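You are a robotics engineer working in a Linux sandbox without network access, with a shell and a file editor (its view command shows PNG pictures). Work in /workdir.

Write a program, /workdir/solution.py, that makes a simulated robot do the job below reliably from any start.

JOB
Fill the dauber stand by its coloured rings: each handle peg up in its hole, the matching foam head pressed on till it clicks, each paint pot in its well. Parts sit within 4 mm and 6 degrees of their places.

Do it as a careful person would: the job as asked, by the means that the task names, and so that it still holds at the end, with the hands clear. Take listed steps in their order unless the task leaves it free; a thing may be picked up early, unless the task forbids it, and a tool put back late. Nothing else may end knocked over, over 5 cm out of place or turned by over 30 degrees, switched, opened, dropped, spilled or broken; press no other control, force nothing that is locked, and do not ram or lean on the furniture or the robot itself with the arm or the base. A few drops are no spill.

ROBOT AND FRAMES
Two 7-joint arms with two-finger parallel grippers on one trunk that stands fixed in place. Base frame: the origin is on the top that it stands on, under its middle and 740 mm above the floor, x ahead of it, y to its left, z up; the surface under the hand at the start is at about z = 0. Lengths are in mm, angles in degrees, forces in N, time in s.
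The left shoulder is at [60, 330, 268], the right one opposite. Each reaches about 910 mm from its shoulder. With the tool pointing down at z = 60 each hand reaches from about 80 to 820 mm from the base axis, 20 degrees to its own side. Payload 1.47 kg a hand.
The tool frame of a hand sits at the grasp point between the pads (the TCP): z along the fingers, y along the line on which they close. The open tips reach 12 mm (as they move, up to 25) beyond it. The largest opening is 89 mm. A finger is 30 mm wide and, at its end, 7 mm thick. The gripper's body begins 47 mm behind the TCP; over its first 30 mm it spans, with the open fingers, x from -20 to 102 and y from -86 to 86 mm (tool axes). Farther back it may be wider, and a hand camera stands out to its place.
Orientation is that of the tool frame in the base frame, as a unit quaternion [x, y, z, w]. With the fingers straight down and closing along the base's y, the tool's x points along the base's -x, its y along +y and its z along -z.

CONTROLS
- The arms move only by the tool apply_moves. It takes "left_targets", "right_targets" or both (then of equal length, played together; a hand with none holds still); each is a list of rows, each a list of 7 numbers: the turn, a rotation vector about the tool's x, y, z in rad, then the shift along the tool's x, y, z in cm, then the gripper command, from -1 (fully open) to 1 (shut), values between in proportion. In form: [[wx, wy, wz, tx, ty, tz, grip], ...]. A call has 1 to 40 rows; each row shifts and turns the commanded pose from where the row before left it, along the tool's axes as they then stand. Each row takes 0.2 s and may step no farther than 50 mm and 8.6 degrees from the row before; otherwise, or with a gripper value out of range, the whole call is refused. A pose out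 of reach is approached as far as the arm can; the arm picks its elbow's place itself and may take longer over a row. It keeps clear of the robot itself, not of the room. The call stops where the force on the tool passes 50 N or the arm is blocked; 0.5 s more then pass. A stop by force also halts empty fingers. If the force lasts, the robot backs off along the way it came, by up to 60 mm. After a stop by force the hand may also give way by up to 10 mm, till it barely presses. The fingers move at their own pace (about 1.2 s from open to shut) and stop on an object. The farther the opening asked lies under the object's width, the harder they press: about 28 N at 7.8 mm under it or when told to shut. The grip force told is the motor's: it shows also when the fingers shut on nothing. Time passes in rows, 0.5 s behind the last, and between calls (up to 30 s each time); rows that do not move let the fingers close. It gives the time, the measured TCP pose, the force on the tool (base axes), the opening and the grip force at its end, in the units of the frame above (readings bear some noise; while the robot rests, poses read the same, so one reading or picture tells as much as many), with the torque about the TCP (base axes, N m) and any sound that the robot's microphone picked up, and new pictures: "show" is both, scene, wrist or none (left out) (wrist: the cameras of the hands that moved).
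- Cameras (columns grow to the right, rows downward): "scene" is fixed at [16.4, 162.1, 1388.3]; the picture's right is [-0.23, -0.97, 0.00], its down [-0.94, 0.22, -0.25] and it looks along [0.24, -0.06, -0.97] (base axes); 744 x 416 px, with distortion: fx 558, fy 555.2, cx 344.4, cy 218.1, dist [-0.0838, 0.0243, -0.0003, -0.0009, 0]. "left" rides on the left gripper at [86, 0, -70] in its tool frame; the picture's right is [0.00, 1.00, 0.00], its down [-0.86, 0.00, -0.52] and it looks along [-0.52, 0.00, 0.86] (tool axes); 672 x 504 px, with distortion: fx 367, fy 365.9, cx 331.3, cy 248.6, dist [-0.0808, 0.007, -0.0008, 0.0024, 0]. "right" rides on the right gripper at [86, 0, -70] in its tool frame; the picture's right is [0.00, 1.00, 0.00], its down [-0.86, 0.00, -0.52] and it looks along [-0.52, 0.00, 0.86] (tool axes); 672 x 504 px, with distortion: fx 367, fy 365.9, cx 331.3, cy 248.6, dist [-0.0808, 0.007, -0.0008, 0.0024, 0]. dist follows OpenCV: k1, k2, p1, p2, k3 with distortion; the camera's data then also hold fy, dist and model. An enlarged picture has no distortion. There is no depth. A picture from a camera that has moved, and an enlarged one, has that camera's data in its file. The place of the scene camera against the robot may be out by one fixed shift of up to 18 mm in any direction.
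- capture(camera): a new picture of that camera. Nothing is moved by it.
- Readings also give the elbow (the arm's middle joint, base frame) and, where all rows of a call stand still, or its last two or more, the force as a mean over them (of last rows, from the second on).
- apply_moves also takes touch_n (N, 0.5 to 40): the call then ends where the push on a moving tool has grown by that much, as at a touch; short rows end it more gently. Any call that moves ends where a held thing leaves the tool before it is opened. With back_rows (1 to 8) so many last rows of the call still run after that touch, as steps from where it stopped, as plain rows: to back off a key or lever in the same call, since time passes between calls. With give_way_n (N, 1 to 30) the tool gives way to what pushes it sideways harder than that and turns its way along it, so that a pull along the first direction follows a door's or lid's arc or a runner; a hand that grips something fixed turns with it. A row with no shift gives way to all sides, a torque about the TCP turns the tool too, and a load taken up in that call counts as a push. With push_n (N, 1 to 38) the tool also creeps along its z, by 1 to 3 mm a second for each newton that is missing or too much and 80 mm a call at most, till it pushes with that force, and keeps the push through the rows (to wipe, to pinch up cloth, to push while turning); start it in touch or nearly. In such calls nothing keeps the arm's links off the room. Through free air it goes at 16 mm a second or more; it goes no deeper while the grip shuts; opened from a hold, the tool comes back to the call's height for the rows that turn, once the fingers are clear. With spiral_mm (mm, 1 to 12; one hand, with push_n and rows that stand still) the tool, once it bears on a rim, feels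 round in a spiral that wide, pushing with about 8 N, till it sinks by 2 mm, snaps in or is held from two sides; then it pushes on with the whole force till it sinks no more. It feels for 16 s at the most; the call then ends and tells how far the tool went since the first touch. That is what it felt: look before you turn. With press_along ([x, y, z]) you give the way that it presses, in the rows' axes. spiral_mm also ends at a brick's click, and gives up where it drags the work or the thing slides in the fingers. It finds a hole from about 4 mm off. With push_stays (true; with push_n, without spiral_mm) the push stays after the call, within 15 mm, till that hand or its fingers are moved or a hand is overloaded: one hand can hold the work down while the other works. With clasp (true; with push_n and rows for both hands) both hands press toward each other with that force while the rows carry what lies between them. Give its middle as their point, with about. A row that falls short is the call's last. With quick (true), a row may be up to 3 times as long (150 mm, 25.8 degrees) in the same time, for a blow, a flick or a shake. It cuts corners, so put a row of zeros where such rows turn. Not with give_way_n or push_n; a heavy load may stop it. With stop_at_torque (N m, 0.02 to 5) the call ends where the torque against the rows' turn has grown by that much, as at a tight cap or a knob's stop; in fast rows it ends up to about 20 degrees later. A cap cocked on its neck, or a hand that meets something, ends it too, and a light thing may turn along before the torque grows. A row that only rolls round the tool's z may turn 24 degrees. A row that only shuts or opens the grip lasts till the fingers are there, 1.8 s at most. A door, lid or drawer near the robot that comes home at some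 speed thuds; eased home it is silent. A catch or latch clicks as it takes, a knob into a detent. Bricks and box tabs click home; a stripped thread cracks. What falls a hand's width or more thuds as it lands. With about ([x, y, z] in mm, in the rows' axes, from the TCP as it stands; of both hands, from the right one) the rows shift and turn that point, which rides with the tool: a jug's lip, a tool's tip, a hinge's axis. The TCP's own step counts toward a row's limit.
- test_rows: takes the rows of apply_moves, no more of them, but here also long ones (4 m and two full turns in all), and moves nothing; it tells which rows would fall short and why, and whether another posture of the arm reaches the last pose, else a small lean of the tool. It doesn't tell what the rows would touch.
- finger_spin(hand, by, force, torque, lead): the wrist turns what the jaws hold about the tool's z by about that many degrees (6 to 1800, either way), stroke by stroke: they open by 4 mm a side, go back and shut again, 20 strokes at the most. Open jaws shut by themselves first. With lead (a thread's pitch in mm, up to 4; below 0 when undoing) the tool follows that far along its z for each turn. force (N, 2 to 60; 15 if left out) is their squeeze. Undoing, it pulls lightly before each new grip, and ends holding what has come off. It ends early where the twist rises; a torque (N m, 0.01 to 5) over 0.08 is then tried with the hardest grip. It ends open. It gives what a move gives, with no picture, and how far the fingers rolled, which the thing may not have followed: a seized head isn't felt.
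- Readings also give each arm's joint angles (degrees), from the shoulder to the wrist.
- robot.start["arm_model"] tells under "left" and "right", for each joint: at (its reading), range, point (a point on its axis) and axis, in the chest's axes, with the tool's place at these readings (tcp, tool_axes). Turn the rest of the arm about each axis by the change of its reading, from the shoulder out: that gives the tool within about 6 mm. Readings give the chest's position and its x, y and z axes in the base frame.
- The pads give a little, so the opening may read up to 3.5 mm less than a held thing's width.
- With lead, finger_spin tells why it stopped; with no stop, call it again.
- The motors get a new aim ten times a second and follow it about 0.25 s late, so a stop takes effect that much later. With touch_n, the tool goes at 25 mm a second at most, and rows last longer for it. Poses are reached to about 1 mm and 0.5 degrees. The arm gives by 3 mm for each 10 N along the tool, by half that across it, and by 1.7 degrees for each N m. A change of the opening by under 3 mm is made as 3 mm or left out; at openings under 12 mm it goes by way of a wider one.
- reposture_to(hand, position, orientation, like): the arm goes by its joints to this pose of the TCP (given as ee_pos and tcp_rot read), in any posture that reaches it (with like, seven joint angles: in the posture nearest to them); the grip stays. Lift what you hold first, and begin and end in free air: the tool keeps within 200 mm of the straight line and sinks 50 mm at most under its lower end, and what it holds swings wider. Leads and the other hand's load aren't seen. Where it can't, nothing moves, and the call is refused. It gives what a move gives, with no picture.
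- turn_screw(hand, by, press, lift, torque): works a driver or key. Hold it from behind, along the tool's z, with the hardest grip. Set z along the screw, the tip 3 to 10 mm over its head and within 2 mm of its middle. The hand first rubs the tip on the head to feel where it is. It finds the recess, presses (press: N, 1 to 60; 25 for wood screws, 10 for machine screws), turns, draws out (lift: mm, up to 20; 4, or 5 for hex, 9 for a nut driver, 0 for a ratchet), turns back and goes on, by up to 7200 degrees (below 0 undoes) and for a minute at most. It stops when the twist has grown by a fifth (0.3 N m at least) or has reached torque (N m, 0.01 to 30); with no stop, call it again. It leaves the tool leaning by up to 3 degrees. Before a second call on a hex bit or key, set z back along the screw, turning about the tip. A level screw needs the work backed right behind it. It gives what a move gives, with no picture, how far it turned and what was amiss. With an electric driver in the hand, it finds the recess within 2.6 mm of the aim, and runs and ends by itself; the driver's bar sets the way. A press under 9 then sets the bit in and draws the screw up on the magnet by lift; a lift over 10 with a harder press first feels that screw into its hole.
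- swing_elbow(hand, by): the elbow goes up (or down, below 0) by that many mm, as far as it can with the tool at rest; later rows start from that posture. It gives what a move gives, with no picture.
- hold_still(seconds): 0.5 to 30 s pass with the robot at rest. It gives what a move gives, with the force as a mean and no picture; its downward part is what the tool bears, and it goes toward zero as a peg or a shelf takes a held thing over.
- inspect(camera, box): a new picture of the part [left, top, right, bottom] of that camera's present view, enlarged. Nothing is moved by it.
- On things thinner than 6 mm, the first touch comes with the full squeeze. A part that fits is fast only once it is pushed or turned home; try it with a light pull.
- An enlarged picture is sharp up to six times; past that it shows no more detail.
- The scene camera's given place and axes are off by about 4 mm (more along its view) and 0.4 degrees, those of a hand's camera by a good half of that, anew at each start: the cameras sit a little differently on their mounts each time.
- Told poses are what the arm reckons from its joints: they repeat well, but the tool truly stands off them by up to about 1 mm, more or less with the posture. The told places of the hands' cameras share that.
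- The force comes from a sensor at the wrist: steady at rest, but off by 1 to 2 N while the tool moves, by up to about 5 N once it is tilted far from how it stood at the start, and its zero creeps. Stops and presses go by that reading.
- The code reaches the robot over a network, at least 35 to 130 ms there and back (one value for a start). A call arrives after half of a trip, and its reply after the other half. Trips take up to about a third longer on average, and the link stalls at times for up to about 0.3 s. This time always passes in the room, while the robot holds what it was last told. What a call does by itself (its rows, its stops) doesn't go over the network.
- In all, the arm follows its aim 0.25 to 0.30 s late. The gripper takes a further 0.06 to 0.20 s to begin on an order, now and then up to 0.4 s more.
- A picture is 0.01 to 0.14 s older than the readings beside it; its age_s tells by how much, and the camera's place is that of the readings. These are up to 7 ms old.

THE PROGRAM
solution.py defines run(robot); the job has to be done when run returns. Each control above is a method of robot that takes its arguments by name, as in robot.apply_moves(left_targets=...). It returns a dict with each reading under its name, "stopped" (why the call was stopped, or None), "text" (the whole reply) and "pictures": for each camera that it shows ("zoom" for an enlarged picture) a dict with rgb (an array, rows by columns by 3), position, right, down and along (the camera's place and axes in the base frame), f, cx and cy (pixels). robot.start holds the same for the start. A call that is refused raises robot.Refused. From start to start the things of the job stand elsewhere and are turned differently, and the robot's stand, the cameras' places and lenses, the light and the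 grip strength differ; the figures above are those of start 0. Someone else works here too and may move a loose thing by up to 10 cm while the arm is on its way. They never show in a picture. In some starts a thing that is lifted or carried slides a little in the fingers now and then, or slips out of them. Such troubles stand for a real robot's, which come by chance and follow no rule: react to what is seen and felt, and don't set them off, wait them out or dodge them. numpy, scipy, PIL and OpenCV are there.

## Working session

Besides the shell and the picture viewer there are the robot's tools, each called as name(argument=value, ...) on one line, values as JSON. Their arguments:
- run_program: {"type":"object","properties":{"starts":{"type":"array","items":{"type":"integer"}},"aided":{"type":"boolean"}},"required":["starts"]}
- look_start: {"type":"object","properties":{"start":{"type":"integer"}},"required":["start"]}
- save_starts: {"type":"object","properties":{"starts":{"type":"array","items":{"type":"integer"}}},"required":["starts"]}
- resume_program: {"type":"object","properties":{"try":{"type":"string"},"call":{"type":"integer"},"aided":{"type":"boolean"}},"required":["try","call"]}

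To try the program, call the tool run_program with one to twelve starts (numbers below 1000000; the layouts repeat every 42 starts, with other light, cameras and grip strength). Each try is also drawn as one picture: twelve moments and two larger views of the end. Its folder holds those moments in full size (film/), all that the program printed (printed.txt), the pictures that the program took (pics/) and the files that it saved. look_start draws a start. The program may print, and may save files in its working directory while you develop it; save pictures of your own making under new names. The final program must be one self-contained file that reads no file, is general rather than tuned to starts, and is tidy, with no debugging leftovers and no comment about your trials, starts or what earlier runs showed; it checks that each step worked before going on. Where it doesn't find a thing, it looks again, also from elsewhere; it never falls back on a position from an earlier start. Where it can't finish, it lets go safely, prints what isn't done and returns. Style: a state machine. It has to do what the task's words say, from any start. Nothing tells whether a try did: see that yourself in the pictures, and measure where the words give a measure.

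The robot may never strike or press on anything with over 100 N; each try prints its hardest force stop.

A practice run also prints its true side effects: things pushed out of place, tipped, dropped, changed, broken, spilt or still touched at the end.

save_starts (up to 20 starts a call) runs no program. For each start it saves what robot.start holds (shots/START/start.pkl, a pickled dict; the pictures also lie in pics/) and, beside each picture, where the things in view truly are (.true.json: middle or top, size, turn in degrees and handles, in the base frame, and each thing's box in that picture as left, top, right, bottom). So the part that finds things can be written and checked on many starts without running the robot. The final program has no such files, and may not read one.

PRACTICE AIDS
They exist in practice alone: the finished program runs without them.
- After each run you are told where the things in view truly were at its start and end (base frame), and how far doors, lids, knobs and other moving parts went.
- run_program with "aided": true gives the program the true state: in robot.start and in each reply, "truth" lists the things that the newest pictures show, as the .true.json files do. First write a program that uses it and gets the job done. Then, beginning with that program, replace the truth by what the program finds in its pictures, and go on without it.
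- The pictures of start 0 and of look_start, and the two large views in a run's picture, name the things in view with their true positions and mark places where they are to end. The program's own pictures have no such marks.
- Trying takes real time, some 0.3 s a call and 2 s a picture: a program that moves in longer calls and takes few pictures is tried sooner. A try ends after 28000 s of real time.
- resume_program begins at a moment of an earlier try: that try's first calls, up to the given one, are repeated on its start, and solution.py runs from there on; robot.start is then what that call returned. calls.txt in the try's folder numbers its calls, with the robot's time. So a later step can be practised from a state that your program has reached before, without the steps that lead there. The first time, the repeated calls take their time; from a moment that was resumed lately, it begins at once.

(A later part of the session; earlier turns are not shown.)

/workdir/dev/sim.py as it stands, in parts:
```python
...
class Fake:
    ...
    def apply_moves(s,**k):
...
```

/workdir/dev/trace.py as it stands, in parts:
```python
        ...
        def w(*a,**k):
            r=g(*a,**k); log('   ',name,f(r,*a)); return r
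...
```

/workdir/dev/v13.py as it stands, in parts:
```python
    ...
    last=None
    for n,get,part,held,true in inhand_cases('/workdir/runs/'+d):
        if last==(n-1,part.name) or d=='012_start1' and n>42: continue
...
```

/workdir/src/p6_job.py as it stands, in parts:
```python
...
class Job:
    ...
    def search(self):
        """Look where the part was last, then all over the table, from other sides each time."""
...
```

```bash
cd /workdir; sed -n 1,8p src/p1_sight.py; sed -n 27,400p src/p1_sight.py
```

```text
# ---------------------------------------------------------------------------------------- pictures and shapes

MATERIALS = COLOURS + ("black", "wood", "brown", "any", "painted")
WHITE, PINK, PURPLE, RED, GREEN, BLACK, WOOD, BROWN, ANY, PAINTED = range(len(MATERIALS))
OWN, BACKGROUND = -1, -2            # in a profile: the part's own colour; beside an outline: whatever lies behind

# Profiles from the foot up: (height, radius, material of the band that starts there).

class Solid:
    """A solid of revolution about its z axis, made of conical bands."""
    SPACING = 2.6

    def __init__(self, profile, colour):
        self.heights, self.radii, materials = np.array(profile, float).T
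        self.materials = np.append(np.where(materials == OWN, colour, materials)[:-1].astype(int), BACKGROUND)
        self.slopes = np.diff(self.radii) / np.diff(self.heights)
        self.length, self.radius = self.heights.max(), self.radii.max()
        self.middle = self.length / 2 * UP
        rims = [(circle(int(2 * math.pi * r / self.SPACING)), h, r) for h, r in zip(self.heights, self.radii) if r > 1]
        self.rim_points = np.vstack([ring * r + h * UP for ring, h, r in rims])
        self.rim_tangents = np.vstack([np.cross(UP, ring) for ring, _, _ in rims])
        counts = np.ceil(np.hypot(np.diff(self.heights), np.diff(self.radii)) / self.SPACING).astype(int)
        counts[np.abs(self.slopes) > 20] = 0
        self.side_bands = np.repeat(np.arange(len(counts)), counts)
        self.side_heights = np.concatenate([h + (np.arange(n) + 0.5) / max(n, 1) * rise
                                            for h, rise, n in zip(self.heights, np.diff(self.heights), counts)])

    def radius_at(self, height):
        """The radius that each band's cone has at a height."""
        return self.radii[:-1] + self.slopes * (height - self.heights[:-1])

    def rest_height(self, axis):
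        """How high the middle lies above the floor when the solid rests with its axis so."""
        return np.max(self.radii * math.hypot(axis[0], axis[1]) - (self.heights - self.middle[2]) * axis[2])

    def cast(self, eye, targets):
        """The material that the eye sees toward each target, and how far behind the target it lies."""
        rays = unit(targets - eye)
        rho, lift = self.radius_at(eye[2]), rays[:, 2:] * self.slopes
        a = 1.0 - rays[:, 2:] ** 2 - lift ** 2
        b = rays[:, :2] @ eye[:2, None] - lift * rho
        with np.errstate(invalid="ignore", divide="ignore"):
            root = np.sqrt(b * b - a * (eye[:2] @ eye[:2] - rho ** 2))
            depths = np.stack([(-b - root) / a, (-b + root) / a])
            heights = eye[2] + depths * rays[:, 2:]
            on_band = (heights - self.heights[:-1]) * (heights - self.heights[1:]) <= 0
        depths = np.where(on_band, depths, 1e6).min(axis=0)
        nearest = depths.min(axis=1)
        bands = np.where(nearest < 1e6, depths.argmin(axis=1), -1)
        return self.materials[bands], nearest - np.linalg.norm(targets - eye, axis=1)

    def outline(self, eye, margin):
        """The edges that an eye sees, with the materials that lie a margin to either side of them."""
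        bands, heights = self.side_bands, self.side_heights
        cosine = self.radius_at(eye[2])[bands] / max(math.hypot(eye[0], eye[1]), 1e-6)
        bands, heights, cosine = (np.tile(x[np.abs(cosine) < 1], 2) for x in (bands, heights, cosine))
        angles = math.atan2(eye[1], eye[0]) + np.arccos(cosine) * np.repeat([1, -1], len(bands) // 2)
        radial = np.column_stack([np.cos(angles), np.sin(angles), np.zeros(len(angles))])
        radii = self.radii[bands] + self.slopes[bands] * (heights - self.heights[bands])
        points = np.vstack([self.rim_points, radial * radii[:, None] + heights[:, None] * UP])
        tangents = np.vstack([self.rim_tangents, radial * self.slopes[bands, None] + UP])
        across = unit(np.cross(tangents, points - eye))
        (one, one_depth), (two, two_depth) = (self.cast(eye, points + side * across) for side in (-0.02, 0.02))
        keep = (one != two) & (np.minimum(one_depth, two_depth) > -2.5)
        points, across = points[keep], across[keep] * np.where(one[keep] == BACKGROUND, -1.0, 1.0)[:, None]
        inner, outer = (self.cast(eye, points + side * across)[0] for side in (-margin, margin))
        edges = select(Edges(points, across, inner, outer), (inner != outer) & (inner != BACKGROUND))
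        spine = np.outer(np.clip(edges.points[::2, 2], self.radius, self.length - self.radius), UP)
        patches = 0.45 * edges.points[::2] + 0.55 * spine
        materials = self.cast(eye, patches)[0]
        return Outline(edges, patches[materials >= 0], materials[materials >= 0])

    @staticmethod
    def along(edges, sight):
        return np.cross(edges.across, sight)


class Flat:
    """Edges that lie level and look the same from everywhere."""

    def __init__(self, points, across, inner, outer, inset):
        inner, outer = (np.broadcast_to(material, len(points)) for material in (inner, outer))
        self.whole = Outline(Edges(points, across, inner, outer), (points - inset * across)[::3], inner[::3])
        self.middle = points.mean(axis=0)

    def outline(self, eye, margin):
        return self.whole

    @staticmethod
    def along(edges, sight):
        return np.cross(edges.across, UP)


def ring_shape(colours):
    """The outer edges of the stand's coloured rings, in the stand's frame."""
    rings = [(circle(int(1.6 * rim)), rim, np.array([x, y, z]), colour)
             for y, colour in zip(SLOT_Y, colours) for x, z, rim in RINGS]
    return Flat(np.vstack([centre + rim * ring for ring, rim, centre, _ in rings]), np.vstack([r[0] for r in rings]),
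                np.concatenate([[colour] * len(ring) for ring, _, _, colour in rings]), WOOD, 2.6)


def board_shape():
    """The edges of the board's top, in the board's frame."""
    points, across = [], []
    for axis in (0, 1):
        for side in (-1.0, 1.0):
            for position in np.arange(15.0 - BOARD_HALF[1 - axis], BOARD_HALF[1 - axis], 20.0):
                points.append([*np.roll([side * BOARD_HALF[axis], position], axis), BOARD_TOP])
                across.append([*np.roll([side, 0.0], axis), 0.0])
    return Flat(np.array(points), np.array(across), WOOD, ANY, 8.0)


def paint_and_wood(red, blue):
    """Log colour ratios, split into the share that light from the wood leaves as it is and the share that it adds to."""
    return 0.87 * red + 0.49 * blue, 0.49 * red - 0.87 * blue


class Camera:
    """What is known of a hand's camera: where it sits on the tool and how it renders white."""
    TILT = 31.0

    def __init__(self):
        self.told_mount = Pose(np.array([86.0, 0.0, -70.0]), turn([0.0, -math.radians(self.TILT), 0.0]) @ about_z(90.0))
        self.mount = self.told_mount
        self.cast = np.array([0.06, -0.10])


class Picture:
    """A hand camera's picture, with the tool's pose and what each pixel's colour looks like."""
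    SIDE = 2.5                      # pixels from an edge at which the colours beside it are read

    def __init__(self, data, camera, tcp, opening):
        self.camera = camera
        self.tool = Pose(tcp, np.column_stack([data["right"], data["down"], data["along"]]) @ camera.told_mount.R.T)
        self.focal, self.centre = np.array([data["f"], data["fy"]]), np.array([data["cx"], data["cy"]])
        self.distortion = np.array(data["dist"], float)
        self.rgb = cv2.GaussianBlur(data["rgb"].astype(np.float32), (0, 0), 0.7)
        self.size = np.array(self.rgb.shape[1::-1])
        self.free = np.zeros(self.rgb.shape[:2], bool)
        self.free[4:-4, 4:-4] = True
        self.cover_fingers(opening)
        self.classify()

    # -- geometry

    @property
    def pose(self):
        mount = self.camera.mount
        return Pose(placed(self.tool, mount.p), self.tool.R @ mount.R)

    def project(self, points):
        pose = self.pose
        local = (points - pose.p) @ pose.R
        x, y = np.moveaxis(np.clip(local[..., :2] / np.maximum(local[..., 2:], 1.0), -1.6, 1.6), -1, 0)
        k1, k2, p1, p2, _ = self.distortion
        r2 = x * x + y * y
        gain = 1.0 + r2 * (k1 + k2 * r2)
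        return np.stack([x * gain + 2 * p1 * x * y + p2 * (r2 + 2 * x * x),
                         y * gain + 2 * p2 * x * y + p1 * (r2 + 2 * y * y)], axis=-1) * self.focal + self.centre

    def at_height(self, pixels, z):
        """The points at a height that some pixels show."""
        plain = (np.asarray(pixels, float).reshape(-1, 1, 2) - self.centre) / self.focal
        plain = cv2.undistortPoints(plain, np.eye(3), self.distortion)[:, 0]
        pose = self.pose
        rays = np.column_stack([plain, np.ones(len(plain))]) @ pose.R.T
        return pose.p + rays * ((z - pose.p[2]) / np.minimum(rays[:, 2], -0.05))[:, None]

    def mm_per_pixel(self, point):
        return np.linalg.norm(point - self.pose.p) / self.focal[0]

    def cover(self, points):
        """Leave out the pixels behind a convex body."""
        hull, mask = cv2.convexHull(self.project(points).astype(np.int32)), np.zeros(self.free.shape, np.uint8)
        cv2.fillConvexPoly(mask, hull, 1)
        self.free &= cv2.polylines(mask, [hull], True, 1, 9) == 0

    def cover_fingers(self, opening):
        tip, half = fingertip(opening), opening / 2
        for side in (-1, 1):
            for sections in (((0, 1, 7), (-13, 1, 11), (-38, 1, 16)),
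                             ((-28, 6, 15), (-38, 5, 24), (-50, 5, 28), (-62, 12, 40))):
                corners = [(x, side * (half + y), tip + z) for z, *ys in sections for y in ys for x in (-15, 15)]
                self.cover(placed(self.tool, np.array(corners)))

    def lookup(self, table, pixels, *more):
        columns, rows = np.moveaxis(np.clip(np.rint(pixels), 0, self.size - 1).astype(int), -1, 0)
        return table[(rows, columns, *more)]

    # -- colour

    def classify(self):
        logs = np.log(self.rgb + 4.0)
        self.cast = self.camera.cast
        self.chroma = logs[..., ::2] - logs[..., 1:2] - self.cast.astype(np.float32)
        light = logs.mean(axis=2)
        light -= np.percentile(light[self.free], 65)
        red, blue = self.chroma[..., 0], self.chroma[..., 1]
        paint, woodiness = paint_and_wood(red, blue)
        woodiness += 0.17 * np.minimum(light, 0.0)
        hue = np.degrees(np.arctan2(blue + 0.12, red - 0.05))

        def hues(low, high):
            return ramp(hue, low - 4.0, low + 4.0) * ramp(hue, high + 4.0, high - 4.0)

        plain, dull = ramp(np.abs(paint), 0.25, 0.13), ramp(np.abs(paint), 0.42, 0.27)
        self.likeness = np.stack([
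            plain * ramp(woodiness, 0.22, 0.12) * ramp(light, -1.1, -0.7),
            ramp(paint, 0.17, 0.3) * hues(19.0, 47.0),
            ramp(paint, 0.12, 0.25) * hues(47.0, 110.0),
            ramp(paint, 0.2, 0.35) * hues(-30.0, 21.0),
            ramp(paint, -0.12, -0.25),
            dull * ramp(light, -0.35, -0.6),
            plain * ramp(woodiness, 0.08, 0.16),
            dull * ramp(light, -0.2, -0.45) * ramp(woodiness, -0.15, -0.03),
            np.ones_like(light)], axis=2).astype(np.float32)

    def looks_like(self, material, pixels):
        return self.lookup(self.likeness, pixels, np.minimum(material, ANY))

    def colours_at(self, pixels):
        flat = pixels.reshape(len(pixels), -1, 2).astype(np.float32)
        return cv2.remap(self.rgb, flat, None, cv2.INTER_LINEAR,
                         borderMode=cv2.BORDER_REPLICATE).reshape(*pixels.shape[:-1], 3)

    def side_agreement(self, pixels, normals, inner, outer):
        """How well the colours on both sides of some edge pixels suit the materials expected there."""
        inside, outside = pixels - self.SIDE * normals, pixels + self.SIDE * normals
        stands_out = np.where((inner > WHITE) & (inner < BLACK), 1.0, 0.0)
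        beyond = np.where(outer == BACKGROUND, 1.0 - stands_out * self.looks_like(inner, outside),
                          self.looks_like(outer, outside))
        return (0.1 + 0.9 * self.looks_like(inner, inside)) * (0.2 + 0.8 * beyond)


def contrast(one, two):
    """From 0 for two like colours to 1 for a plain edge."""
    step = np.linalg.norm(one - two, axis=-1) / (np.linalg.norm(one + two, axis=-1) / 2 + 30.0)
    return step ** 2 / (step ** 2 + 0.05 ** 2)


class Sighting:
    """A shape at a pose, as one picture would show it; `hidden` tells which points other things cover."""

    def __init__(self, picture, shape, pose, hidden=None):
        self.picture, self.pose = picture, pose
        scale = picture.mm_per_pixel(placed(pose, shape.middle))
        eye = np.linalg.solve(pose.R, picture.pose.p - pose.p)
        edges, patches, materials = shape.outline(eye, Picture.SIDE * scale)
        points = placed(pose, np.vstack([edges.points, patches]))
        pixels = picture.project(points)
        seen = picture.lookup(picture.free, pixels)
        if hidden is not None and seen.any():
            seen[seen] = ~hidden(points[seen], picture.pose.p)
        on_edges, on_patches = seen[:len(edges.points)], seen[len(edges.points):]
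        self.share = on_edges.mean() if len(on_edges) else 0.0
        self.edges, self.pixels = select(edges, on_edges), pixels[:len(on_edges)][on_edges]
        self.patches, self.materials = pixels[len(on_edges):][on_patches], materials[on_patches]
        along = shape.along(self.edges, unit(self.edges.points - eye))
        ahead = picture.project(placed(pose, self.edges.points + 0.1 * along)) - self.pixels
        aside = picture.project(placed(pose, self.edges.points + 0.1 * self.edges.across)) - self.pixels
        self.normals = unit(ahead[:, ::-1] * [1.0, -1.0])
        self.normals *= np.sign((self.normals * aside).sum(axis=1))[:, None]
        self.found = self.quality = None

    def is_usable(self):
        return len(self.pixels) >= 12 and len(self.patches) >= 3

    def patch_agreement(self, shifts):
        return self.picture.looks_like(self.materials, self.patches + shifts[:, None]).mean(axis=1)

    def slide(self, reach, step):
        """The shift within some pixels at which the outline suits the picture best, and its score there."""
        line = np.arange(-(reach // step), reach // step + 1) * step
        shifts = np.stack(np.meshgrid(line, line), axis=-1).reshape(-1, 2)
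        every = slice(None, None, max(1, len(self.pixels) // 50))
        edges, normals, pixels = select(self.edges, every), self.normals[every], self.pixels[every] + shifts[:, None]
        sides = (self.picture.lookup(self.picture.rgb, pixels + side * normals) for side in (-0.8 * step, 0.8 * step))
        fitting = contrast(*sides) * self.picture.side_agreement(pixels, normals, edges.inner, edges.outer)
        scores = fitting.mean(axis=1) * np.sqrt(self.patch_agreement(shifts))
        return shifts[scores.argmax()], scores.max()

    def match(self, reach):
        """Find each edge in the picture, within some pixels across it."""
        offsets = np.arange(-reach - 1.5, reach + 1.6, 0.5)
        pixels = self.pixels[:, None] + offsets[:, None] * self.normals[:, None]
        along = self.normals[:, None, ::-1] * [1.0, -1.0]
        colours = sum(self.picture.colours_at(pixels + side * along) for side in (-1.2, 0.0, 1.2)) / 3
        slope = np.linalg.norm(colours[:, 4:] - colours[:, :-4], axis=2)
        before, here, after = slope[:, :-2], slope[:, 1:-1], slope[:, 2:]
        quality = contrast(colours[:, 5:-1], colours[:, 1:-5]) * (here >= before) * (here > after)
        quality *= self.picture.side_agreement(pixels[:, 3:-3], self.normals[:, None],
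                                               self.edges.inner[:, None], self.edges.outer[:, None])
        rank = quality * np.sqrt(np.sqrt(here)) / (1.0 + (offsets[3:-3] / reach) ** 2)
        best = np.arange(len(rank)), rank.argmax(axis=1)
        bend = np.minimum(before[best] + after[best] - 2 * here[best], -1e-6)
        offset = offsets[3:-3][best[1]] + np.clip(0.25 * (before[best] - after[best]) / bend, -0.25, 0.25)
        self.found, self.quality = self.pixels + offset[:, None] * self.normals, quality[best]
        return self

    def misses(self, pose):
        """Pixels by which the edges of the shape at a pose miss those found."""
        return ((self.picture.project(placed(pose, self.edges.points)) - self.found) * self.normals).sum(axis=1)

    def score(self):
        """From 0 to 1: how much of the outline the picture bears out."""
        if not self.is_usable():
            return 0.0
        closeness = np.exp(-0.5 * (self.match(2.5).misses(self.pose) / 1.3) ** 2)
        return float((self.quality * closeness).mean() * np.sqrt(self.patch_agreement(np.zeros((1, 2)))[0]))


def fit(shape, pictures, pose_of, start, prior, reaches, hidden=None):
    """The parameters at which a shape's edges lie best on those in the pictures.

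    pose_of maps parameters to a pose; prior maps them to misses in units of their spread.
    """
    x = np.array(start, float)
    for reach in reaches:
        pose = pose_of(x)
        sightings = [Sighting(picture, shape, pose, hidden) for picture in pictures]
        sightings = [sighting.match(reach) for sighting in sightings if sighting.is_usable()]
        if not sightings:
            break
        weights = np.sqrt(np.concatenate([sighting.quality for sighting in sightings]))
        tolerance = max(0.6, reach / 4)

        def residuals(x):
            pose = pose_of(x)
            misses = np.concatenate([sighting.misses(pose) for sighting in sightings])
            softened = np.sign(misses) * tolerance * np.sqrt(np.log1p((misses / tolerance) ** 2))
            return np.concatenate([weights * softened, prior(x)])

        x = least_squares(residuals, x, method="lm", xtol=1e-3, ftol=1e-3, max_nfev=12 * (len(x) + 1)).x
    return x
```

```bash
cd /workdir; ls runs/016_start55/pics | sed -n 1,200p | tr '\n' ' ' | cut -c1-1500; cat dev/runpics.py; ls dev
```

```text
000_left.json 000_left.png 000_right.json 000_right.png 000_scene.json 000_scene.png 004_right.json 004_right.png 014_left.json 014_left.png 017_left.json 017_left.png 021_left.json 021_left.png 025_left.json 025_left.png 029_left.json 029_left.png 032_left.json 032_left.png 036_left.json 036_left.png 043_right.json 043_right.png 046_right.json 046_right.png 050_right.json 050_right.png 054_right.json 054_right.png 057_right.json 057_right.png 061_right.json 061_right.png 070_left.json 070_left.png 080_left.json 080_left.png 089_left.json 089_left.png 093_left.json 093_left.png 103_left.json 103_left.png 111_left.json 111_left.png 115_left.json 115_left.png 125_left.json 125_left.png 133_left.json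 133_left.png 138_left.json 138_left.png 147_left.json 147_left.png 155_left.json 155_left.png 159_left.json 159_left.png 168_left.json 168_left.png 176_left.json 176_left.png 183_right.json 183_right.png 192_right.json 192_right.png 199_right.json 199_right.png 204_right.json 204_right.png 213_right.json 213_right.png 220_right.json 220_right.png 225_right.json 225_right.png 233_right.json 233_right.png 243_right.json 243_right.png 253_right.json 253_right.png 278_right.json 278_right.png 280_right.json 280_right.png 287_right.json 287_right.png 293_right.json 293_right.png 303_right.json 303_right.png 311_right.json 311_right.png 319_right.json 319_right.png 323_right.json 323_right.png 332_right.json 332_right.png 339_right.json 339_right.png 343_right.json 343_right.png 352_right
from vis import *
import re,json,os
from PIL import Image
def nums(s): return np.array([float(x) for x in re.findall(r'-?\d+\.?\d*(?:e-?\d+)?',s)])
def runpics(d):
    """yields (n, picture, part name, state, following trace lines)"""
    L=open(d+'/trace.txt').read().splitlines(); files=sorted(f for f in glob.glob(d+'/pics/*.png') if '/000_' not in f)
    cams={h:Camera() for h in HANDS}; hand=None
    for l in L:
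        if l.strip().startswith('pic '): hand=l.split()[2]
        if 'calibrate True' in l:
            c=cams[hand]; m=re.search(r'mount (\[.*?\]) (\[.*?\]) cast (\[.*?\])',l); c.mount=Pose(nums(m[1]),c.told_mount.R@turn(np.radians(nums(m[2])))); c.cast=nums(m[3])
    state=name=''
    for i,l in enumerate(L):
        if l[:1].isupper(): w=l.split(); state,name=w[0],' '.join(w[1:3])
        m=re.match(r'\s+pic (\d+) (\w+) tcp (\[.*?\]) w ([\d.]+)',l)
        if m:
            j=i+1
            while j<len(L) and not L[j].strip().startswith('pic '): j+=1
            def get(m=m):
                f=files[int(m[1])-1]; data=json.load(open(f[:-3]+'json')); data['rgb']=np.array(Image.open(f).convert('RGB')); assert m[2] in f
                P=Picture(data,cams[m[2]],nums(m[3]),float(m[4])); P.raw=data['rgb']; P.width=float(m[4]); return P
            yield int(m[1]),get,name,state,L[i:j]
def inhand_cases(d):
    for n,get,name,state,lines in runpics(d):
        for l in lines:
            m=re.search(r'in_hand ([\d.]+) foot (\[.*?\]) was (\[.*?\]) axis (\[.*?\]) was (\[.*?\]) (\[.*?\]) tilt [\d.]+ ERR (\[.*?\])',l)
            if m:
                a=np.radians(nums(m[5])); ax=np.array([a[0],a[1],-np.sqrt(max(0,1-a@a))]); w=name.split()
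                yield n,get,Part(w[1],COLOURS.index(w[0])),Pose(nums(m[3]),frame_around(ax)),nums(m[6])-nums(m[7])
collect.py
d1.py
d2.py
d3.py
d4.py
data.py
dbg1.py
e1.py
e2.py
e3.py
e4.py
ed.py
fake.py
fake2.py
kin.py
mont.py
ortho.py
runpics.py
sim.py
t1.py
t1b.py
t2.py
t3.py
tr.sh
trace.py
v1.py
v10.py
v11.py
v12.py
v13.py
v2.py
v3.py
v4.py
v5.py
v6.py
v7.py
v8.py
v9.py
vis.py
xlib.py
```

```bash
cd /workdir; cat > dev/pm.py <<'EOF'
"""montage of trace pictures: pm.py RUN n n n ..."""
import sys,glob,cv2,numpy as np
d='/workdir/runs/'+sys.argv[1]; files=sorted(f for f in glob.glob(d+'/pics/*.png') if '/000_' not in f); T=[]
for n in map(int,sys.argv[2:]):
    im=cv2.imread(files[n-1]); cv2.putText(im,str(n),(5,25),0,.8,(0,0,255),2); T.append(im)
c=min(3,len(T)) if len(T)!=4 else 2
while len(T)%c: T.append(T[0]*0)
cv2.imwrite('/tmp/m.png',np.vstack([np.hstack(T[i:i+c]) for i in range(0,len(T),c)]))
EOF
python dev/pm.py 016_start55 34 36 37 38
```

```text
(no output)
```

View /tmp/m.png

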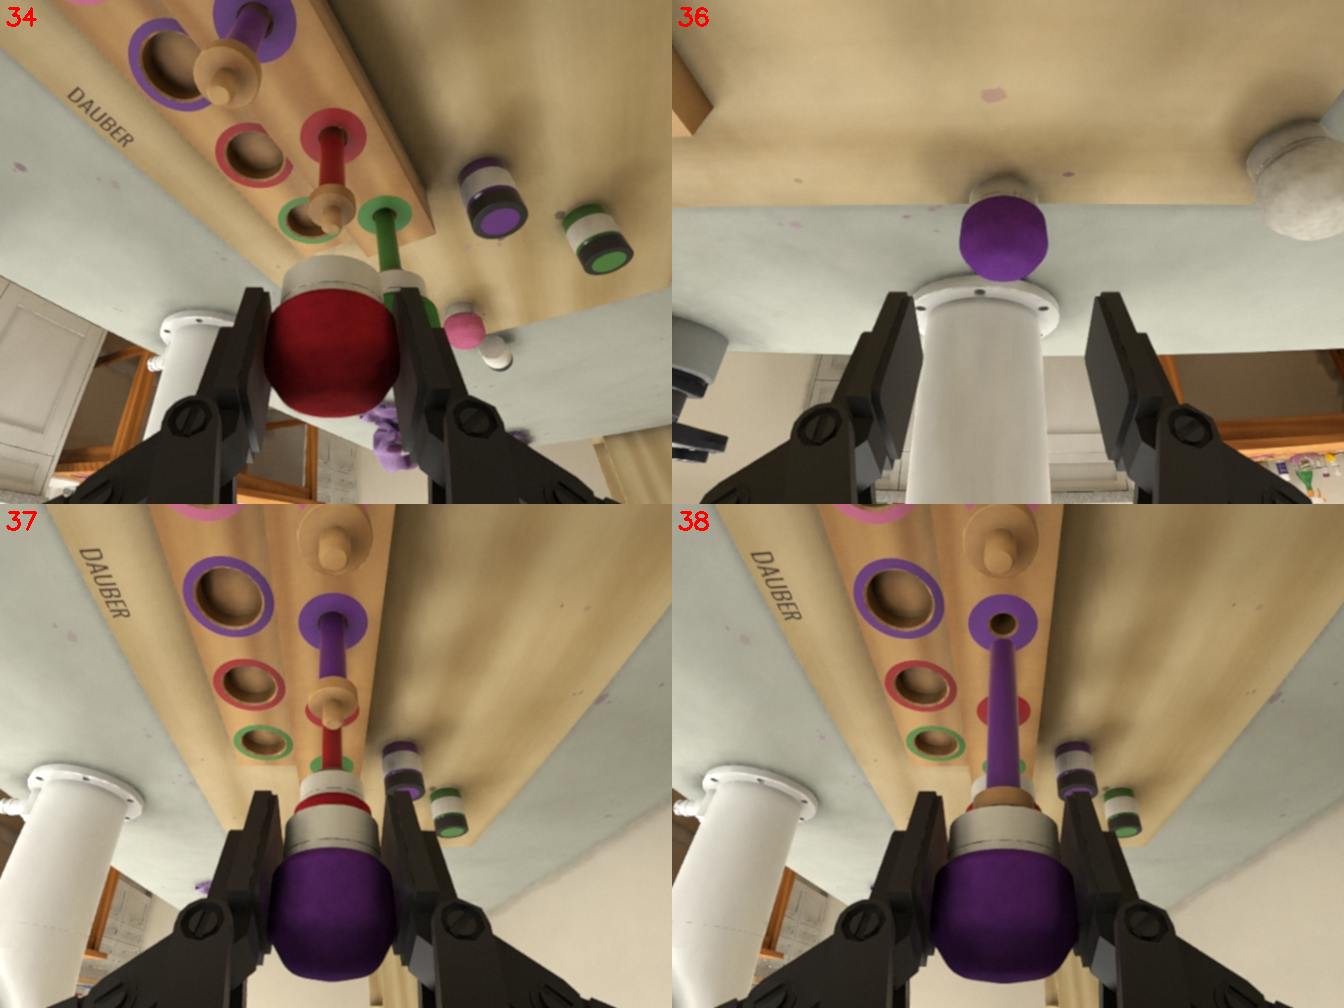

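```bash
cd /workdir; cat > dev/inh.py <<'EOF'
import re,sys,glob,numpy as np
def nums(s): return np.array([float(x) for x in re.findall(r'-?\d+\.?\d*',s)])
for d in sorted(sum((glob.glob(f'/workdir/runs/{a}*') for a in sys.argv[2:]),[])):
    try: L=open(d+'/trace.txt').read().splitlines()
    except: continue
    name='';first=False; out=[]
    for i,l in enumerate(L):
        if l.startswith('GRASP'): name=' '.join(l.split()[1:3]); first=True
        if l.strip().startswith('pic'): w=re.search(r' w ([\d.]+) yaw (\S+) lean (\S+)',l)
        m=re.search(r'in_hand ([\d.]+) foot (\[.*?\]) was (\[.*?\]) axis (\[.*?\]) was (\[.*?\]) (\[.*?\]) tilt [\d.]+ ERR (\[.*?\])',l)
        if m and first and sys.argv[1] in name:
            first=False; a=np.radians(nums(m[5])); ax=np.array([a[0],a[1],-np.sqrt(max(0,1-a@a))]); up=(nums(m[2])-nums(m[3]))@ax; e=nums(m[7])
            out.append(f"{name[:3]} l{w[3]} w{w[1]} s{m[1]} up{up-e[2]:.0f}" + (f" E{e[2]:.0f}" if abs(e[2])>1.5 else '')+(f" XY{np.hypot(*e[:2]):.1f}" if np.hypot(*e[:2])>2 else ''))
    if out: print(d.split('/')[-1][2:].replace('_start',':'),' | '.join(out))
EOF
python dev/inh.py head 011 012 013 014 015 016; python dev/inh.py pot 016;  python dev/inh.py handle 016
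```

```text
1:0 gre l-1 w40.1 s0.88 up-0 | red l0 w40.1 s0.90 up0 | pin l-0 w40.1 s0.74 up1 | pur l24 w40.1 s0.77 up1 | whi l-24 w40.1 s0.75 up1
2:1 gre l-0 w40.5 s0.79 up1 | red l12 w40.1 s0.79 up1 | pin l-0 w40.1 s0.87 up1 | whi l-24 w34.3 s0.68 up5 E-5
2:10 gre l0 w40.0 s0.78 up1 | pin l-0 w40.3 s0.75 up1 | pur l12 w40.0 s0.86 up1 | whi l24 w40.0 s0.63 up0
2:19 gre l-0 w40.0 s0.89 up0 | pur l12 w40.5 s0.84 up1 | red l24 w39.6 s0.72 up1 | pin l-0 w40.5 s0.85 up0 | whi l24 w40.0 s0.57 up0
2:6 gre l0 w40.3 s0.90 up1 | red l-12 w40.0 s0.89 up1 | pin l0 w40.0 s0.86 up1 | pur l24 w40.0 s0.72 up0 | whi l-61 w34.3 s0.54 up0 | whi l-12 w40.0 s0.74 up-0
6:52 gre l-0 w40.1 s0.89 up1 | pin l-0 w40.3 s0.87 up1 | pur l12 w40.1 s0.83 up1 | whi l24 w40.3 s0.57 up2
6:55 gre l1 w40.0 s0.89 up1 | red l19 w40.4 s0.79 up1 | pur l24 w34.0 s0.07 up17 E-12 | pin l-0 w40.0 s0.85 up1 | whi l12 w40.4 s0.66 up1 | pur l-62 w40.0 s0.50 up4 E-5 XY4.2 | pur l-61 w40.0 s0.51 up3 E-4 XY3.8 | pur l-62 w40.0 s0.54 up3 E-4 XY3.2 | pur l-61 w40.0 s0.85 up0
6:57 gre l-0 w40.3 s0.92 up0 | red l-0 w40.0 s0.90 up1 | pur l13 w40.3 s0.83 up1 | pin l-0 w40.0 s0.77 up0 | whi l12 w40.3 s0.53 up-0
6:72 gre l-0 w40.0 s0.90 up1 | pur l18 w40.0 s0.78 up0 | red l24 w34.4 s0.80 up-1 | red l-55 w34.4 s0.99 up1 | red l-0 w40.0 s0.87 up1 | pin l-1 w40.3 s0.88 up0 | whi l18 w40.0 s0.68 up1
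6:76 gre l0 w40.3 s0.85 up1 | red l18 w40.3 s0.77 up1 | pin l0 w40.3 s0.89 up1 | whi l-35 w34.1 s0.64 up1 | whi l-62 w34.3 s0.66 up-0 | whi l-0 w40.1 s0.73 up1 | pur l18 w40.3 s0.80 up1
6:81 gre l-0 w40.0 s0.81 up1 | pin l0 w34.4 s0.77 up3 | red l18 w40.4 s0.85 up0 | pur l12 w40.4 s0.79 up1 | whi l-55 w34.4 s0.44 up1 | whi l-62 w34.4 s0.64 up0 | whi l0 w40.0 s0.78 up5
6:52 pur l24 w33.6 s0.58 up1 | gre l18 w34.1 s0.79 up-0 | whi l24 w34.1 s0.72 up0 | pin l24 w33.6 s0.73 up-0 | red l1 w33.6 s0.85 up0
6:55 pur l12 w33.6 s0.77 up0 | gre l24 w33.6 s0.66 up-0 | pin l24 w33.6 s0.70 up-1 | red l24 w34.0 s0.66 up0 | whi l-62 w33.6 s0.50 up-2 E2 XY2.4 | whi l24 w33.6 s0.66 up-0
6:57 pin l24 w33.6 s0.71 up0 | pur l24 w33.6 s0.65 up0 | gre l24 w33.6 s0.68 up0 | whi l18 w33.6 s0.87 up-0 | red l18 w33.9 s0.77 up-0
6:72 pin l24 w33.6 s0.69 up0 | pur l24 w33.9 s0.64 up-0 | gre l24 w33.6 s0.65 up-0 | whi l24 w33.9 s0.75 up0
6:76 pin l24 w34.1 s0.71 up-0 | red l24 w33.6 s0.68 up-0 | pur l24 w33.6 s0.62 up0 | gre l18 w33.6 s0.76 up-0
6:81 pin l24 w33.6 s0.80 up-0 | red l24 w34.0 s0.71 up-0 | pur l24 w33.6 s0.72 up-0 | gre l17 w33.6 s0.79 up-0 | whi l18 w33.6 s0.88 up0
6:52 pin l12 w19.7 s0.55 up0 | whi l0 w19.7 s0.51 up0 | pur l-0 w19.7 s0.45 up-1 | gre l12 w19.7 s0.66 up-0 | red l12 w19.7 s0.67 up-0
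6:55 pin l0 w19.6 s0.37 up0 | whi l-0 w19.6 s0.57 up-0 | pur l-0 w19.6 s0.48 up-0 | gre l12 w19.6 s0.76 up1 | red l12 w19.6 s0.60 up-0
6:57 pin l12 w19.5 s0.40 up1 | whi l0 w19.5 s0.45 up-0 | pur l0 w19.5 s0.30 up-1 | gre l0 w19.5 s0.61 up1 | red l-0 w19.5 s0.62 up-0
6:72 pin l1 w19.5 s0.38 up0 | whi l0 w19.5 s0.49 up-0 | pur l0 w19.5 s0.44 up-1 E2 | gre l12 w19.5 s0.71 up-0 | red l12 w19.5 s0.58 up-1
6:76 pin l12 w19.7 s0.44 up-0 | whi l0 w19.7 s0.42 up0 | pur l0 w19.7 s0.32 up-0 | gre l12 w19.7 s0.66 up0 | red l12 w19.7 s0.65 up-0
6:81 pin l12 w19.6 s0.57 up-0 | whi l0 w19.6 s0.47 up-0 | pur l0 w19.6 s0.57 up0 | gre l12 w19.6 s0.70 up0 | red l12 w19.6 s0.67 up0
```

```bash
cd /workdir; cat > solution.py <<'EOF'
import numpy as np
def run(robot):
    def show(tag,r):
        t=[x for x in r.get('truth',[]) if x['name']=='purple foam head']
        print(tag,r['time'],r['right_ee_pos'],r['right_width'],r['right_grip_force'],r['right_ft_force'],r['stopped'],t and (t[0]['centre'],t[0]['tilt']))
    g=lambda w:1-2*w/89
    show('start',robot.start)
    show('a',robot.apply_moves(right_targets=[[0,0,0,0,0,0,g(56)]],show='wrist'))
    show('grip',robot.apply_moves(right_targets=[[0,0,0,0,0,0,g(32)]],show='wrist'))
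    show('wait',robot.apply_moves(right_targets=[[0,0,0,0,0,0,g(32)]]*3,show='wrist'))
    show('lift',robot.apply_moves(right_targets=[[0,0,0,0,0,-1.75,g(32)]],show='wrist'))
    show('lift',robot.apply_moves(right_targets=[[0,0,0,0,0,-1.75,g(32)]]*3,show='wrist'))
    show('lift',robot.apply_moves(right_targets=[[0,0,0,0,0,-1.75,g(32)]]*3,show='wrist'))
    show('side',robot.apply_moves(right_targets=[[0,0,0.1,0,0,0,g(32)]]*6,show='wrist'))
    show('side',robot.apply_moves(right_targets=[[0,0,-0.1,0,0,0,g(32)]]*6,show='wrist'))
EOF
```

```text
(no output)
```

resume_program(try="016_start55", call=192, aided=true)

```text
start 55: the program ran to its end; ended at 379 s after 8 calls; force stops 0; side effects: daub head purple is still touched; picture: runs/017_start55/film.png
truly, at the start (base frame, mm): white dauber handle middle [337.0, 148.0, 57.0], turned -90.0 degrees; white paint pot middle [362.0, -523.0, 17.0], turned -178.0 degrees; pink dauber handle middle [255.0, 148.0, 57.0], turned -90.0 degrees; pink paint pot middle [495.0, 133.0, 32.0], turned -111.0 degrees; purple dauber handle middle [337.0, 224.0, 57.0], turned -90.0 degrees; purple paint pot middle [409.0, -233.0, 32.0], turned 61.0 degrees; red dauber handle middle [255.0, 300.0, 57.0], turned -90.0 degrees; red paint pot middle [389.0, 287.0, 32.0], turned 38.0 degrees; green dauber handle middle [255.0, 224.0, 57.0], turned -90.0 degrees; green paint pot middle [472.0, -316.0, 32.0], turned 26.0 degrees; white foam head middle [242.0, -474.0, 30.0], turned -160.0 degrees; pink foam head middle [347.0, -405.0, 30.0], turned 12.0 degrees; purple foam head middle [209.0, -347.0, 30.0], turned 172.0 degrees; red foam head middle [255.0, -288.0, 30.0], turned -90.0 degrees; green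 foam head middle [337.0, -288.0, 30.0], turned -90.0 degrees; dauber stand middle [318.0, -70.0, 29.0], turned -90.0 degrees
truly, at the end (base frame, mm): white dauber handle middle [347.0, 58.0, 65.0], turned -105.0 degrees; pink dauber handle middle [347.0, -6.0, 65.0], turned -75.0 degrees; pink paint pot middle [495.0, 133.0, 32.0], turned -111.0 degrees; purple dauber handle middle [347.0, -70.0, 65.0], turned -105.0 degrees; purple paint pot middle [409.0, -233.0, 32.0], turned 61.0 degrees; red dauber handle middle [347.0, -134.0, 65.0], turned -74.0 degrees; red paint pot middle [389.0, 287.0, 32.0], turned 38.0 degrees; green dauber handle middle [347.0, -198.0, 65.0], turned 135.0 degrees; green paint pot middle [472.0, -316.0, 32.0], turned 26.0 degrees; white foam head middle [242.0, -474.0, 30.0], turned -160.0 degrees; purple foam head middle [259.0, -346.0, 147.0], turned 171.0 degrees; red foam head middle [347.0, -134.0, 124.0], turned -45.0 degrees; green foam head middle [347.0, -198.0, 124.0], turned -90.0 degrees; dauber stand middle [318.0, -70.0, 29.0], turned -90.0 degrees; dauber parts board middle [380.0, -70.0, 17.0], turned -90.0 degrees
start 368.5 [213.1, -346.7, 42.8] 55.6 0.1 [-0.4, -0.6, 0.1] None ([209.0, -347.0, 30.0], 0)
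a 369.3 [213.3, -346.7, 43.0] 55.6 0.0 [-0.4, -0.5, 0.0] None ([209.0, -347.0, 30.0], 0)
grip 370.8 [213.8, -346.7, 43.6] 34.4 5.3 [-0.2, -0.2, 2.2] None ([209.0, -347.0, 30.0], 0)
wait 372.0 [213.8, -346.7, 43.6] 34.4 5.5 [0.2, -0.4, 2.4] None ([209.0, -347.0, 30.0], 0)
lift 372.9 [220.4, -346.3, 59.2] 34.4 5.4 [-0.3, -0.6, -0.2] None ([216.0, -346.0, 46.0], 0)
lift 374.1 [242.4, -346.2, 107.4] 34.4 5.3 [0.1, -0.7, 0.0] None ([238.0, -346.0, 94.0], 0)
lift 375.5 [263.4, -346.6, 155.2] 34.4 5.3 [-0.6, -0.2, -0.1] None ([259.0, -347.0, 142.0], 0)
side 377.3 [263.6, -346.5, 154.8] 34.0 5.1 [-0.2, -0.4, 0.2] None ([259.0, -346.0, 147.0], 13)
side 379.2 [263.1, -346.5, 154.5] 34.0 5.3 [0.0, -0.6, 0.2] None ([259.0, -346.0, 147.0], 1)
```

```bash
cd /workdir; cat > solution.py <<'EOF'
import numpy as np
def run(robot):
    def show(tag,r):
        t=[x for x in r.get('truth',[]) if x['name']=='purple foam head']
        print(tag,r['time'],r['right_ee_pos'],r['right_width'],r['right_grip_force'],r['right_ft_force'],r['stopped'],t and (t[0]['centre'],t[0]['tilt']))
    g=lambda w:1-2*w/89
    W=24
    show('grip',robot.apply_moves(right_targets=[[0,0,0,0,0,0,g(W)]],show='wrist'))
    show('lift',robot.apply_moves(right_targets=[[0,0,0,0,0,-1.75,g(W)]]*7,show='wrist'))
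    for k in range(3):
        show('side',robot.apply_moves(right_targets=[[0,0,0.1,0,0,0,g(W)]]*6,show='wrist'))
        show('side',robot.apply_moves(right_targets=[[0,0,-0.1,0,0,0,g(W)]]*6,show='wrist'))
    show('shut',robot.apply_moves(right_targets=[[0,0,0,0,0,0,g(0)]],show='wrist'))
    show('shut',robot.apply_moves(right_targets=[[0,0,0,0,0,0,g(0)]]*5,show='wrist'))
EOF
grep -n " 3[23][0-9]\.[0-9] s" runs/016_start55/calls.txt
```

```text
167:167 320.8 s apply_moves
168:168 322.0 s test_rows
169:169 327.6 s apply_moves
170:170 327.9 s test_rows
171:171 328.9 s apply_moves
172:172 331.2 s apply_moves
173:173 334.8 s apply_moves
174:174 336.4 s apply_moves
175:175 338.1 s apply_moves
176:176 339.8 s test_rows
```

resume_program(try="016_start55", call=192, aided=true)

```text
start 55: the program ran to its end; ended at 387 s after 10 calls; force stops 0; side effects: daub head purple is still touched; picture: runs/018_start55/film.png
truly, at the start (base frame, mm): white dauber handle middle [337.0, 148.0, 57.0], turned -90.0 degrees; white paint pot middle [362.0, -523.0, 17.0], turned -178.0 degrees; pink dauber handle middle [255.0, 148.0, 57.0], turned -90.0 degrees; pink paint pot middle [495.0, 133.0, 32.0], turned -111.0 degrees; purple dauber handle middle [337.0, 224.0, 57.0], turned -90.0 degrees; purple paint pot middle [409.0, -233.0, 32.0], turned 61.0 degrees; red dauber handle middle [255.0, 300.0, 57.0], turned -90.0 degrees; red paint pot middle [389.0, 287.0, 32.0], turned 38.0 degrees; green dauber handle middle [255.0, 224.0, 57.0], turned -90.0 degrees; green paint pot middle [472.0, -316.0, 32.0], turned 26.0 degrees; white foam head middle [242.0, -474.0, 30.0], turned -160.0 degrees; pink foam head middle [347.0, -405.0, 30.0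], turned 12.0 degrees; purple foam head middle [209.0, -347.0, 30.0], turned 172.0 degrees; red foam head middle [255.0, -288.0, 30.0], turned -90.0 degrees; green foam head middle [337.0, -288.0, 30.0], turned -90.0 degrees; dauber stand middle [318.0, -70.0, 29.0], turned -90.0 degrees
truly, at the end (base frame, mm): white dauber handle middle [347.0, 58.0, 65.0], turned -105.0 degrees; white paint pot middle [362.0, -523.0, 17.0], turned -178.0 degrees; pink dauber handle middle [347.0, -6.0, 65.0], turned -75.0 degrees; pink paint pot middle [495.0, 133.0, 32.0], turned -111.0 degrees; purple dauber handle middle [347.0, -70.0, 65.0], turned -105.0 degrees; purple paint pot middle [409.0, -233.0, 32.0], turned 61.0 degrees; red dauber handle middle [347.0, -134.0, 65.0], turned -74.0 degrees; red paint pot middle [389.0, 287.0, 32.0], turned 38.0 degrees; green dauber handle middle [347.0, -198.0, 65.0], turned 135.0 degrees; green paint pot middle [472.0, -316.0, 32.0], turned 26.0 degrees; white foam head middle [242.0, -474.0, 30.0], turned -160.0 degrees; pink foam head middle [347.0, -405.0, 30.0], turned 12.0 degrees; purple foam head middle [259.0, -347.0, 141.0], turned 171.0 degrees; red foam head middle [347.0, -134.0, 124.0], turned -45.0 degrees; green foam head middle [347.0, -198.0, 124.0], turned -90.0 degrees; dauber stand middle [318.0, -70.0, 29.0], turned -90.0 degrees
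grip 370.6 [213.4, -346.7, 43.5] 29.6 17.3 [-0.4, -0.5, 0.3] None ([209.0, -347.0, 30.0], 0)
lift 372.7 [263.4, -346.4, 155.5] 29.6 17.3 [-0.3, -0.3, -0.4] None ([259.0, -346.0, 142.0], 0)
side 374.5 [263.6, -346.4, 155.1] 29.6 17.7 [-0.4, -0.2, -0.2] None ([259.0, -347.0, 142.0], 13)
side 376.5 [263.6, -346.6, 155.3] 29.6 17.8 [0.0, -0.7, -0.5] None ([259.0, -347.0, 142.0], 0)
side 378.3 [263.4, -346.9, 154.8] 29.6 17.1 [-0.3, -0.5, 0.0] None ([259.0, -348.0, 142.0], 13)
side 380.2 [263.5, -346.9, 154.4] 29.6 17.2 [-0.5, -0.2, -0.1] None ([259.0, -347.0, 141.0], 0)
side 382.0 [263.4, -347.0, 154.7] 29.6 17.7 [-0.3, -0.6, -0.1] None ([259.0, -348.0, 142.0], 13)
side 383.9 [263.6, -347.0, 154.5] 29.6 17.1 [-0.4, -0.6, 0.0] None ([259.0, -347.0, 141.0], 0)
shut 385.2 [263.6, -346.9, 154.4] 28.4 24.3 [-0.6, -0.5, 0.0] None ([259.0, -347.0, 141.0], 0)
shut 386.9 [263.6, -347.0, 154.4] 28.4 24.3 [-0.6, -0.5, -0.2] None ([259.0, -347.0, 141.0], 0)
```

```bash
cd /workdir; sed -i 's/purple foam head/red foam head/; s/W=24/W=20/; s/range(3)/range(1)/' solution.py
```

```text
(no output)
```

resume_program(try="016_start55", call=173, aided=true)

```text
start 55: the program ran to its end; ended at 345 s after 6 calls; force stops 0; side effects: daub head red is still touched; picture: runs/019_start55/film.png
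truly, at the start (base frame, mm): white dauber handle middle [337.0, 148.0, 57.0], turned -90.0 degrees; white paint pot middle [362.0, -523.0, 17.0], turned -178.0 degrees; pink dauber handle middle [255.0, 148.0, 57.0], turned -90.0 degrees; pink paint pot middle [495.0, 133.0, 32.0], turned -111.0 degrees; purple dauber handle middle [337.0, 224.0, 57.0], turned -90.0 degrees; purple paint pot middle [409.0, -233.0, 32.0], turned 61.0 degrees; red dauber handle middle [255.0, 300.0, 57.0], turned -90.0 degrees; red paint pot middle [389.0, 287.0, 32.0], turned 38.0 degrees; green dauber handle middle [255.0, 224.0, 57.0], turned -90.0 degrees; green paint pot middle [472.0, -316.0, 32.0], turned 26.0 degrees; white foam head middle [242.0, -474.0, 30.0], turned -160.0 degrees; pink foam head middle [347.0, -405.0, 30.0], turned 12.0 degrees; purple foam head middle [209.0, -347.0, 30.0], turned 172.0 degrees; red foam head middle [255.0, -288.0, 30.0], turned -90.0 degrees; green foam head middle [337.0, -288.0, 30.0], turned -90.0 degrees; dauber stand middle [318.0, -70.0, 29.0], turned -90.0 degrees
truly, at the end (base frame, mm): white dauber handle middle [347.0, 58.0, 65.0], turned -105.0 degrees; white paint pot middle [362.0, -523.0, 17.0], turned -178.0 degrees; pink dauber handle middle [347.0, -6.0, 65.0], turned -75.0 degrees; pink paint pot middle [495.0, 133.0, 32.0], turned -111.0 degrees; purple dauber handle middle [347.0, -70.0, 65.0], turned -105.0 degrees; purple paint pot middle [409.0, -233.0, 32.0], turned 61.0 degrees; red dauber handle middle [347.0, -134.0, 65.0], turned -75.0 degrees; red paint pot middle [389.0, 287.0, 32.0], turned 38.0 degrees; green dauber handle middle [347.0, -198.0, 65.0], turned 135.0 degrees; green paint pot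 middle [472.0, -316.0, 32.0], turned 26.0 degrees; white foam head middle [242.0, -474.0, 30.0], turned -160.0 degrees; pink foam head middle [347.0, -405.0, 30.0], turned 12.0 degrees; purple foam head middle [209.0, -347.0, 30.0], turned 172.0 degrees; red foam head middle [292.0, -278.0, 146.0], turned -90.0 degrees; green foam head middle [347.0, -198.0, 124.0], turned -90.0 degrees; dauber stand middle [318.0, -70.0, 29.0], turned -90.0 degrees
grip 336.2 [258.2, -286.2, 44.4] 28.8 22.3 [-0.9, -0.7, 2.6] None ([255.0, -287.0, 30.0], 0)
lift 338.3 [295.1, -276.9, 159.9] 28.4 26.0 [-0.6, -0.4, 0.0] None ([292.0, -278.0, 146.0], 0)
side 340.2 [295.4, -277.2, 159.8] 28.4 26.5 [-0.3, -0.1, -0.1] None ([292.0, -279.0, 146.0], 10)
side 342.0 [295.3, -277.2, 160.1] 28.4 26.6 [-0.4, -0.4, -0.3] None ([292.0, -278.0, 146.0], 1)
shut 342.9 [295.1, -277.1, 160.0] 28.4 25.9 [-0.4, -0.5, -0.7] None ([292.0, -278.0, 146.0], 1)
shut 344.5 [295.1, -277.1, 160.0] 28.4 26.7 [-0.4, -0.4, -0.6] None ([292.0, -278.0, 146.0], 1)
```

```bash
cd /workdir; ls runs/019_start55/pics runs/018_start55/pics | tail -30 | tr '\n' ' '; python - <<'EOF'
import cv2,glob,numpy as np
a=sorted(glob.glob('runs/019_start55/pics/*right.png'))[-1]; b=sorted(glob.glob('runs/018_start55/pics/*right.png'))[-1]
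cv2.imwrite('/tmp/m.png',np.hstack([cv2.resize(cv2.imread(f)[200:500,190:480],None,fx=2.2,fy=2.2,interpolation=cv2.INTER_CUBIC) for f in (a,b)]))
EOF
```

```text
232_right.json 232_right.png 233_right.json 233_right.png 234_right.json 234_right.png 235_right.json 235_right.png 236_right.json 236_right.png 237_right.json 237_right.png 238_right.json 238_right.png 240_right.json 240_right.png  runs/019_start55/pics: 208_right.json 208_right.png 209_right.json 209_right.png 211_right.json 211_right.png 212_right.json 212_right.png 213_right.json 213_right.png 214_right.json 214_right.png 
```

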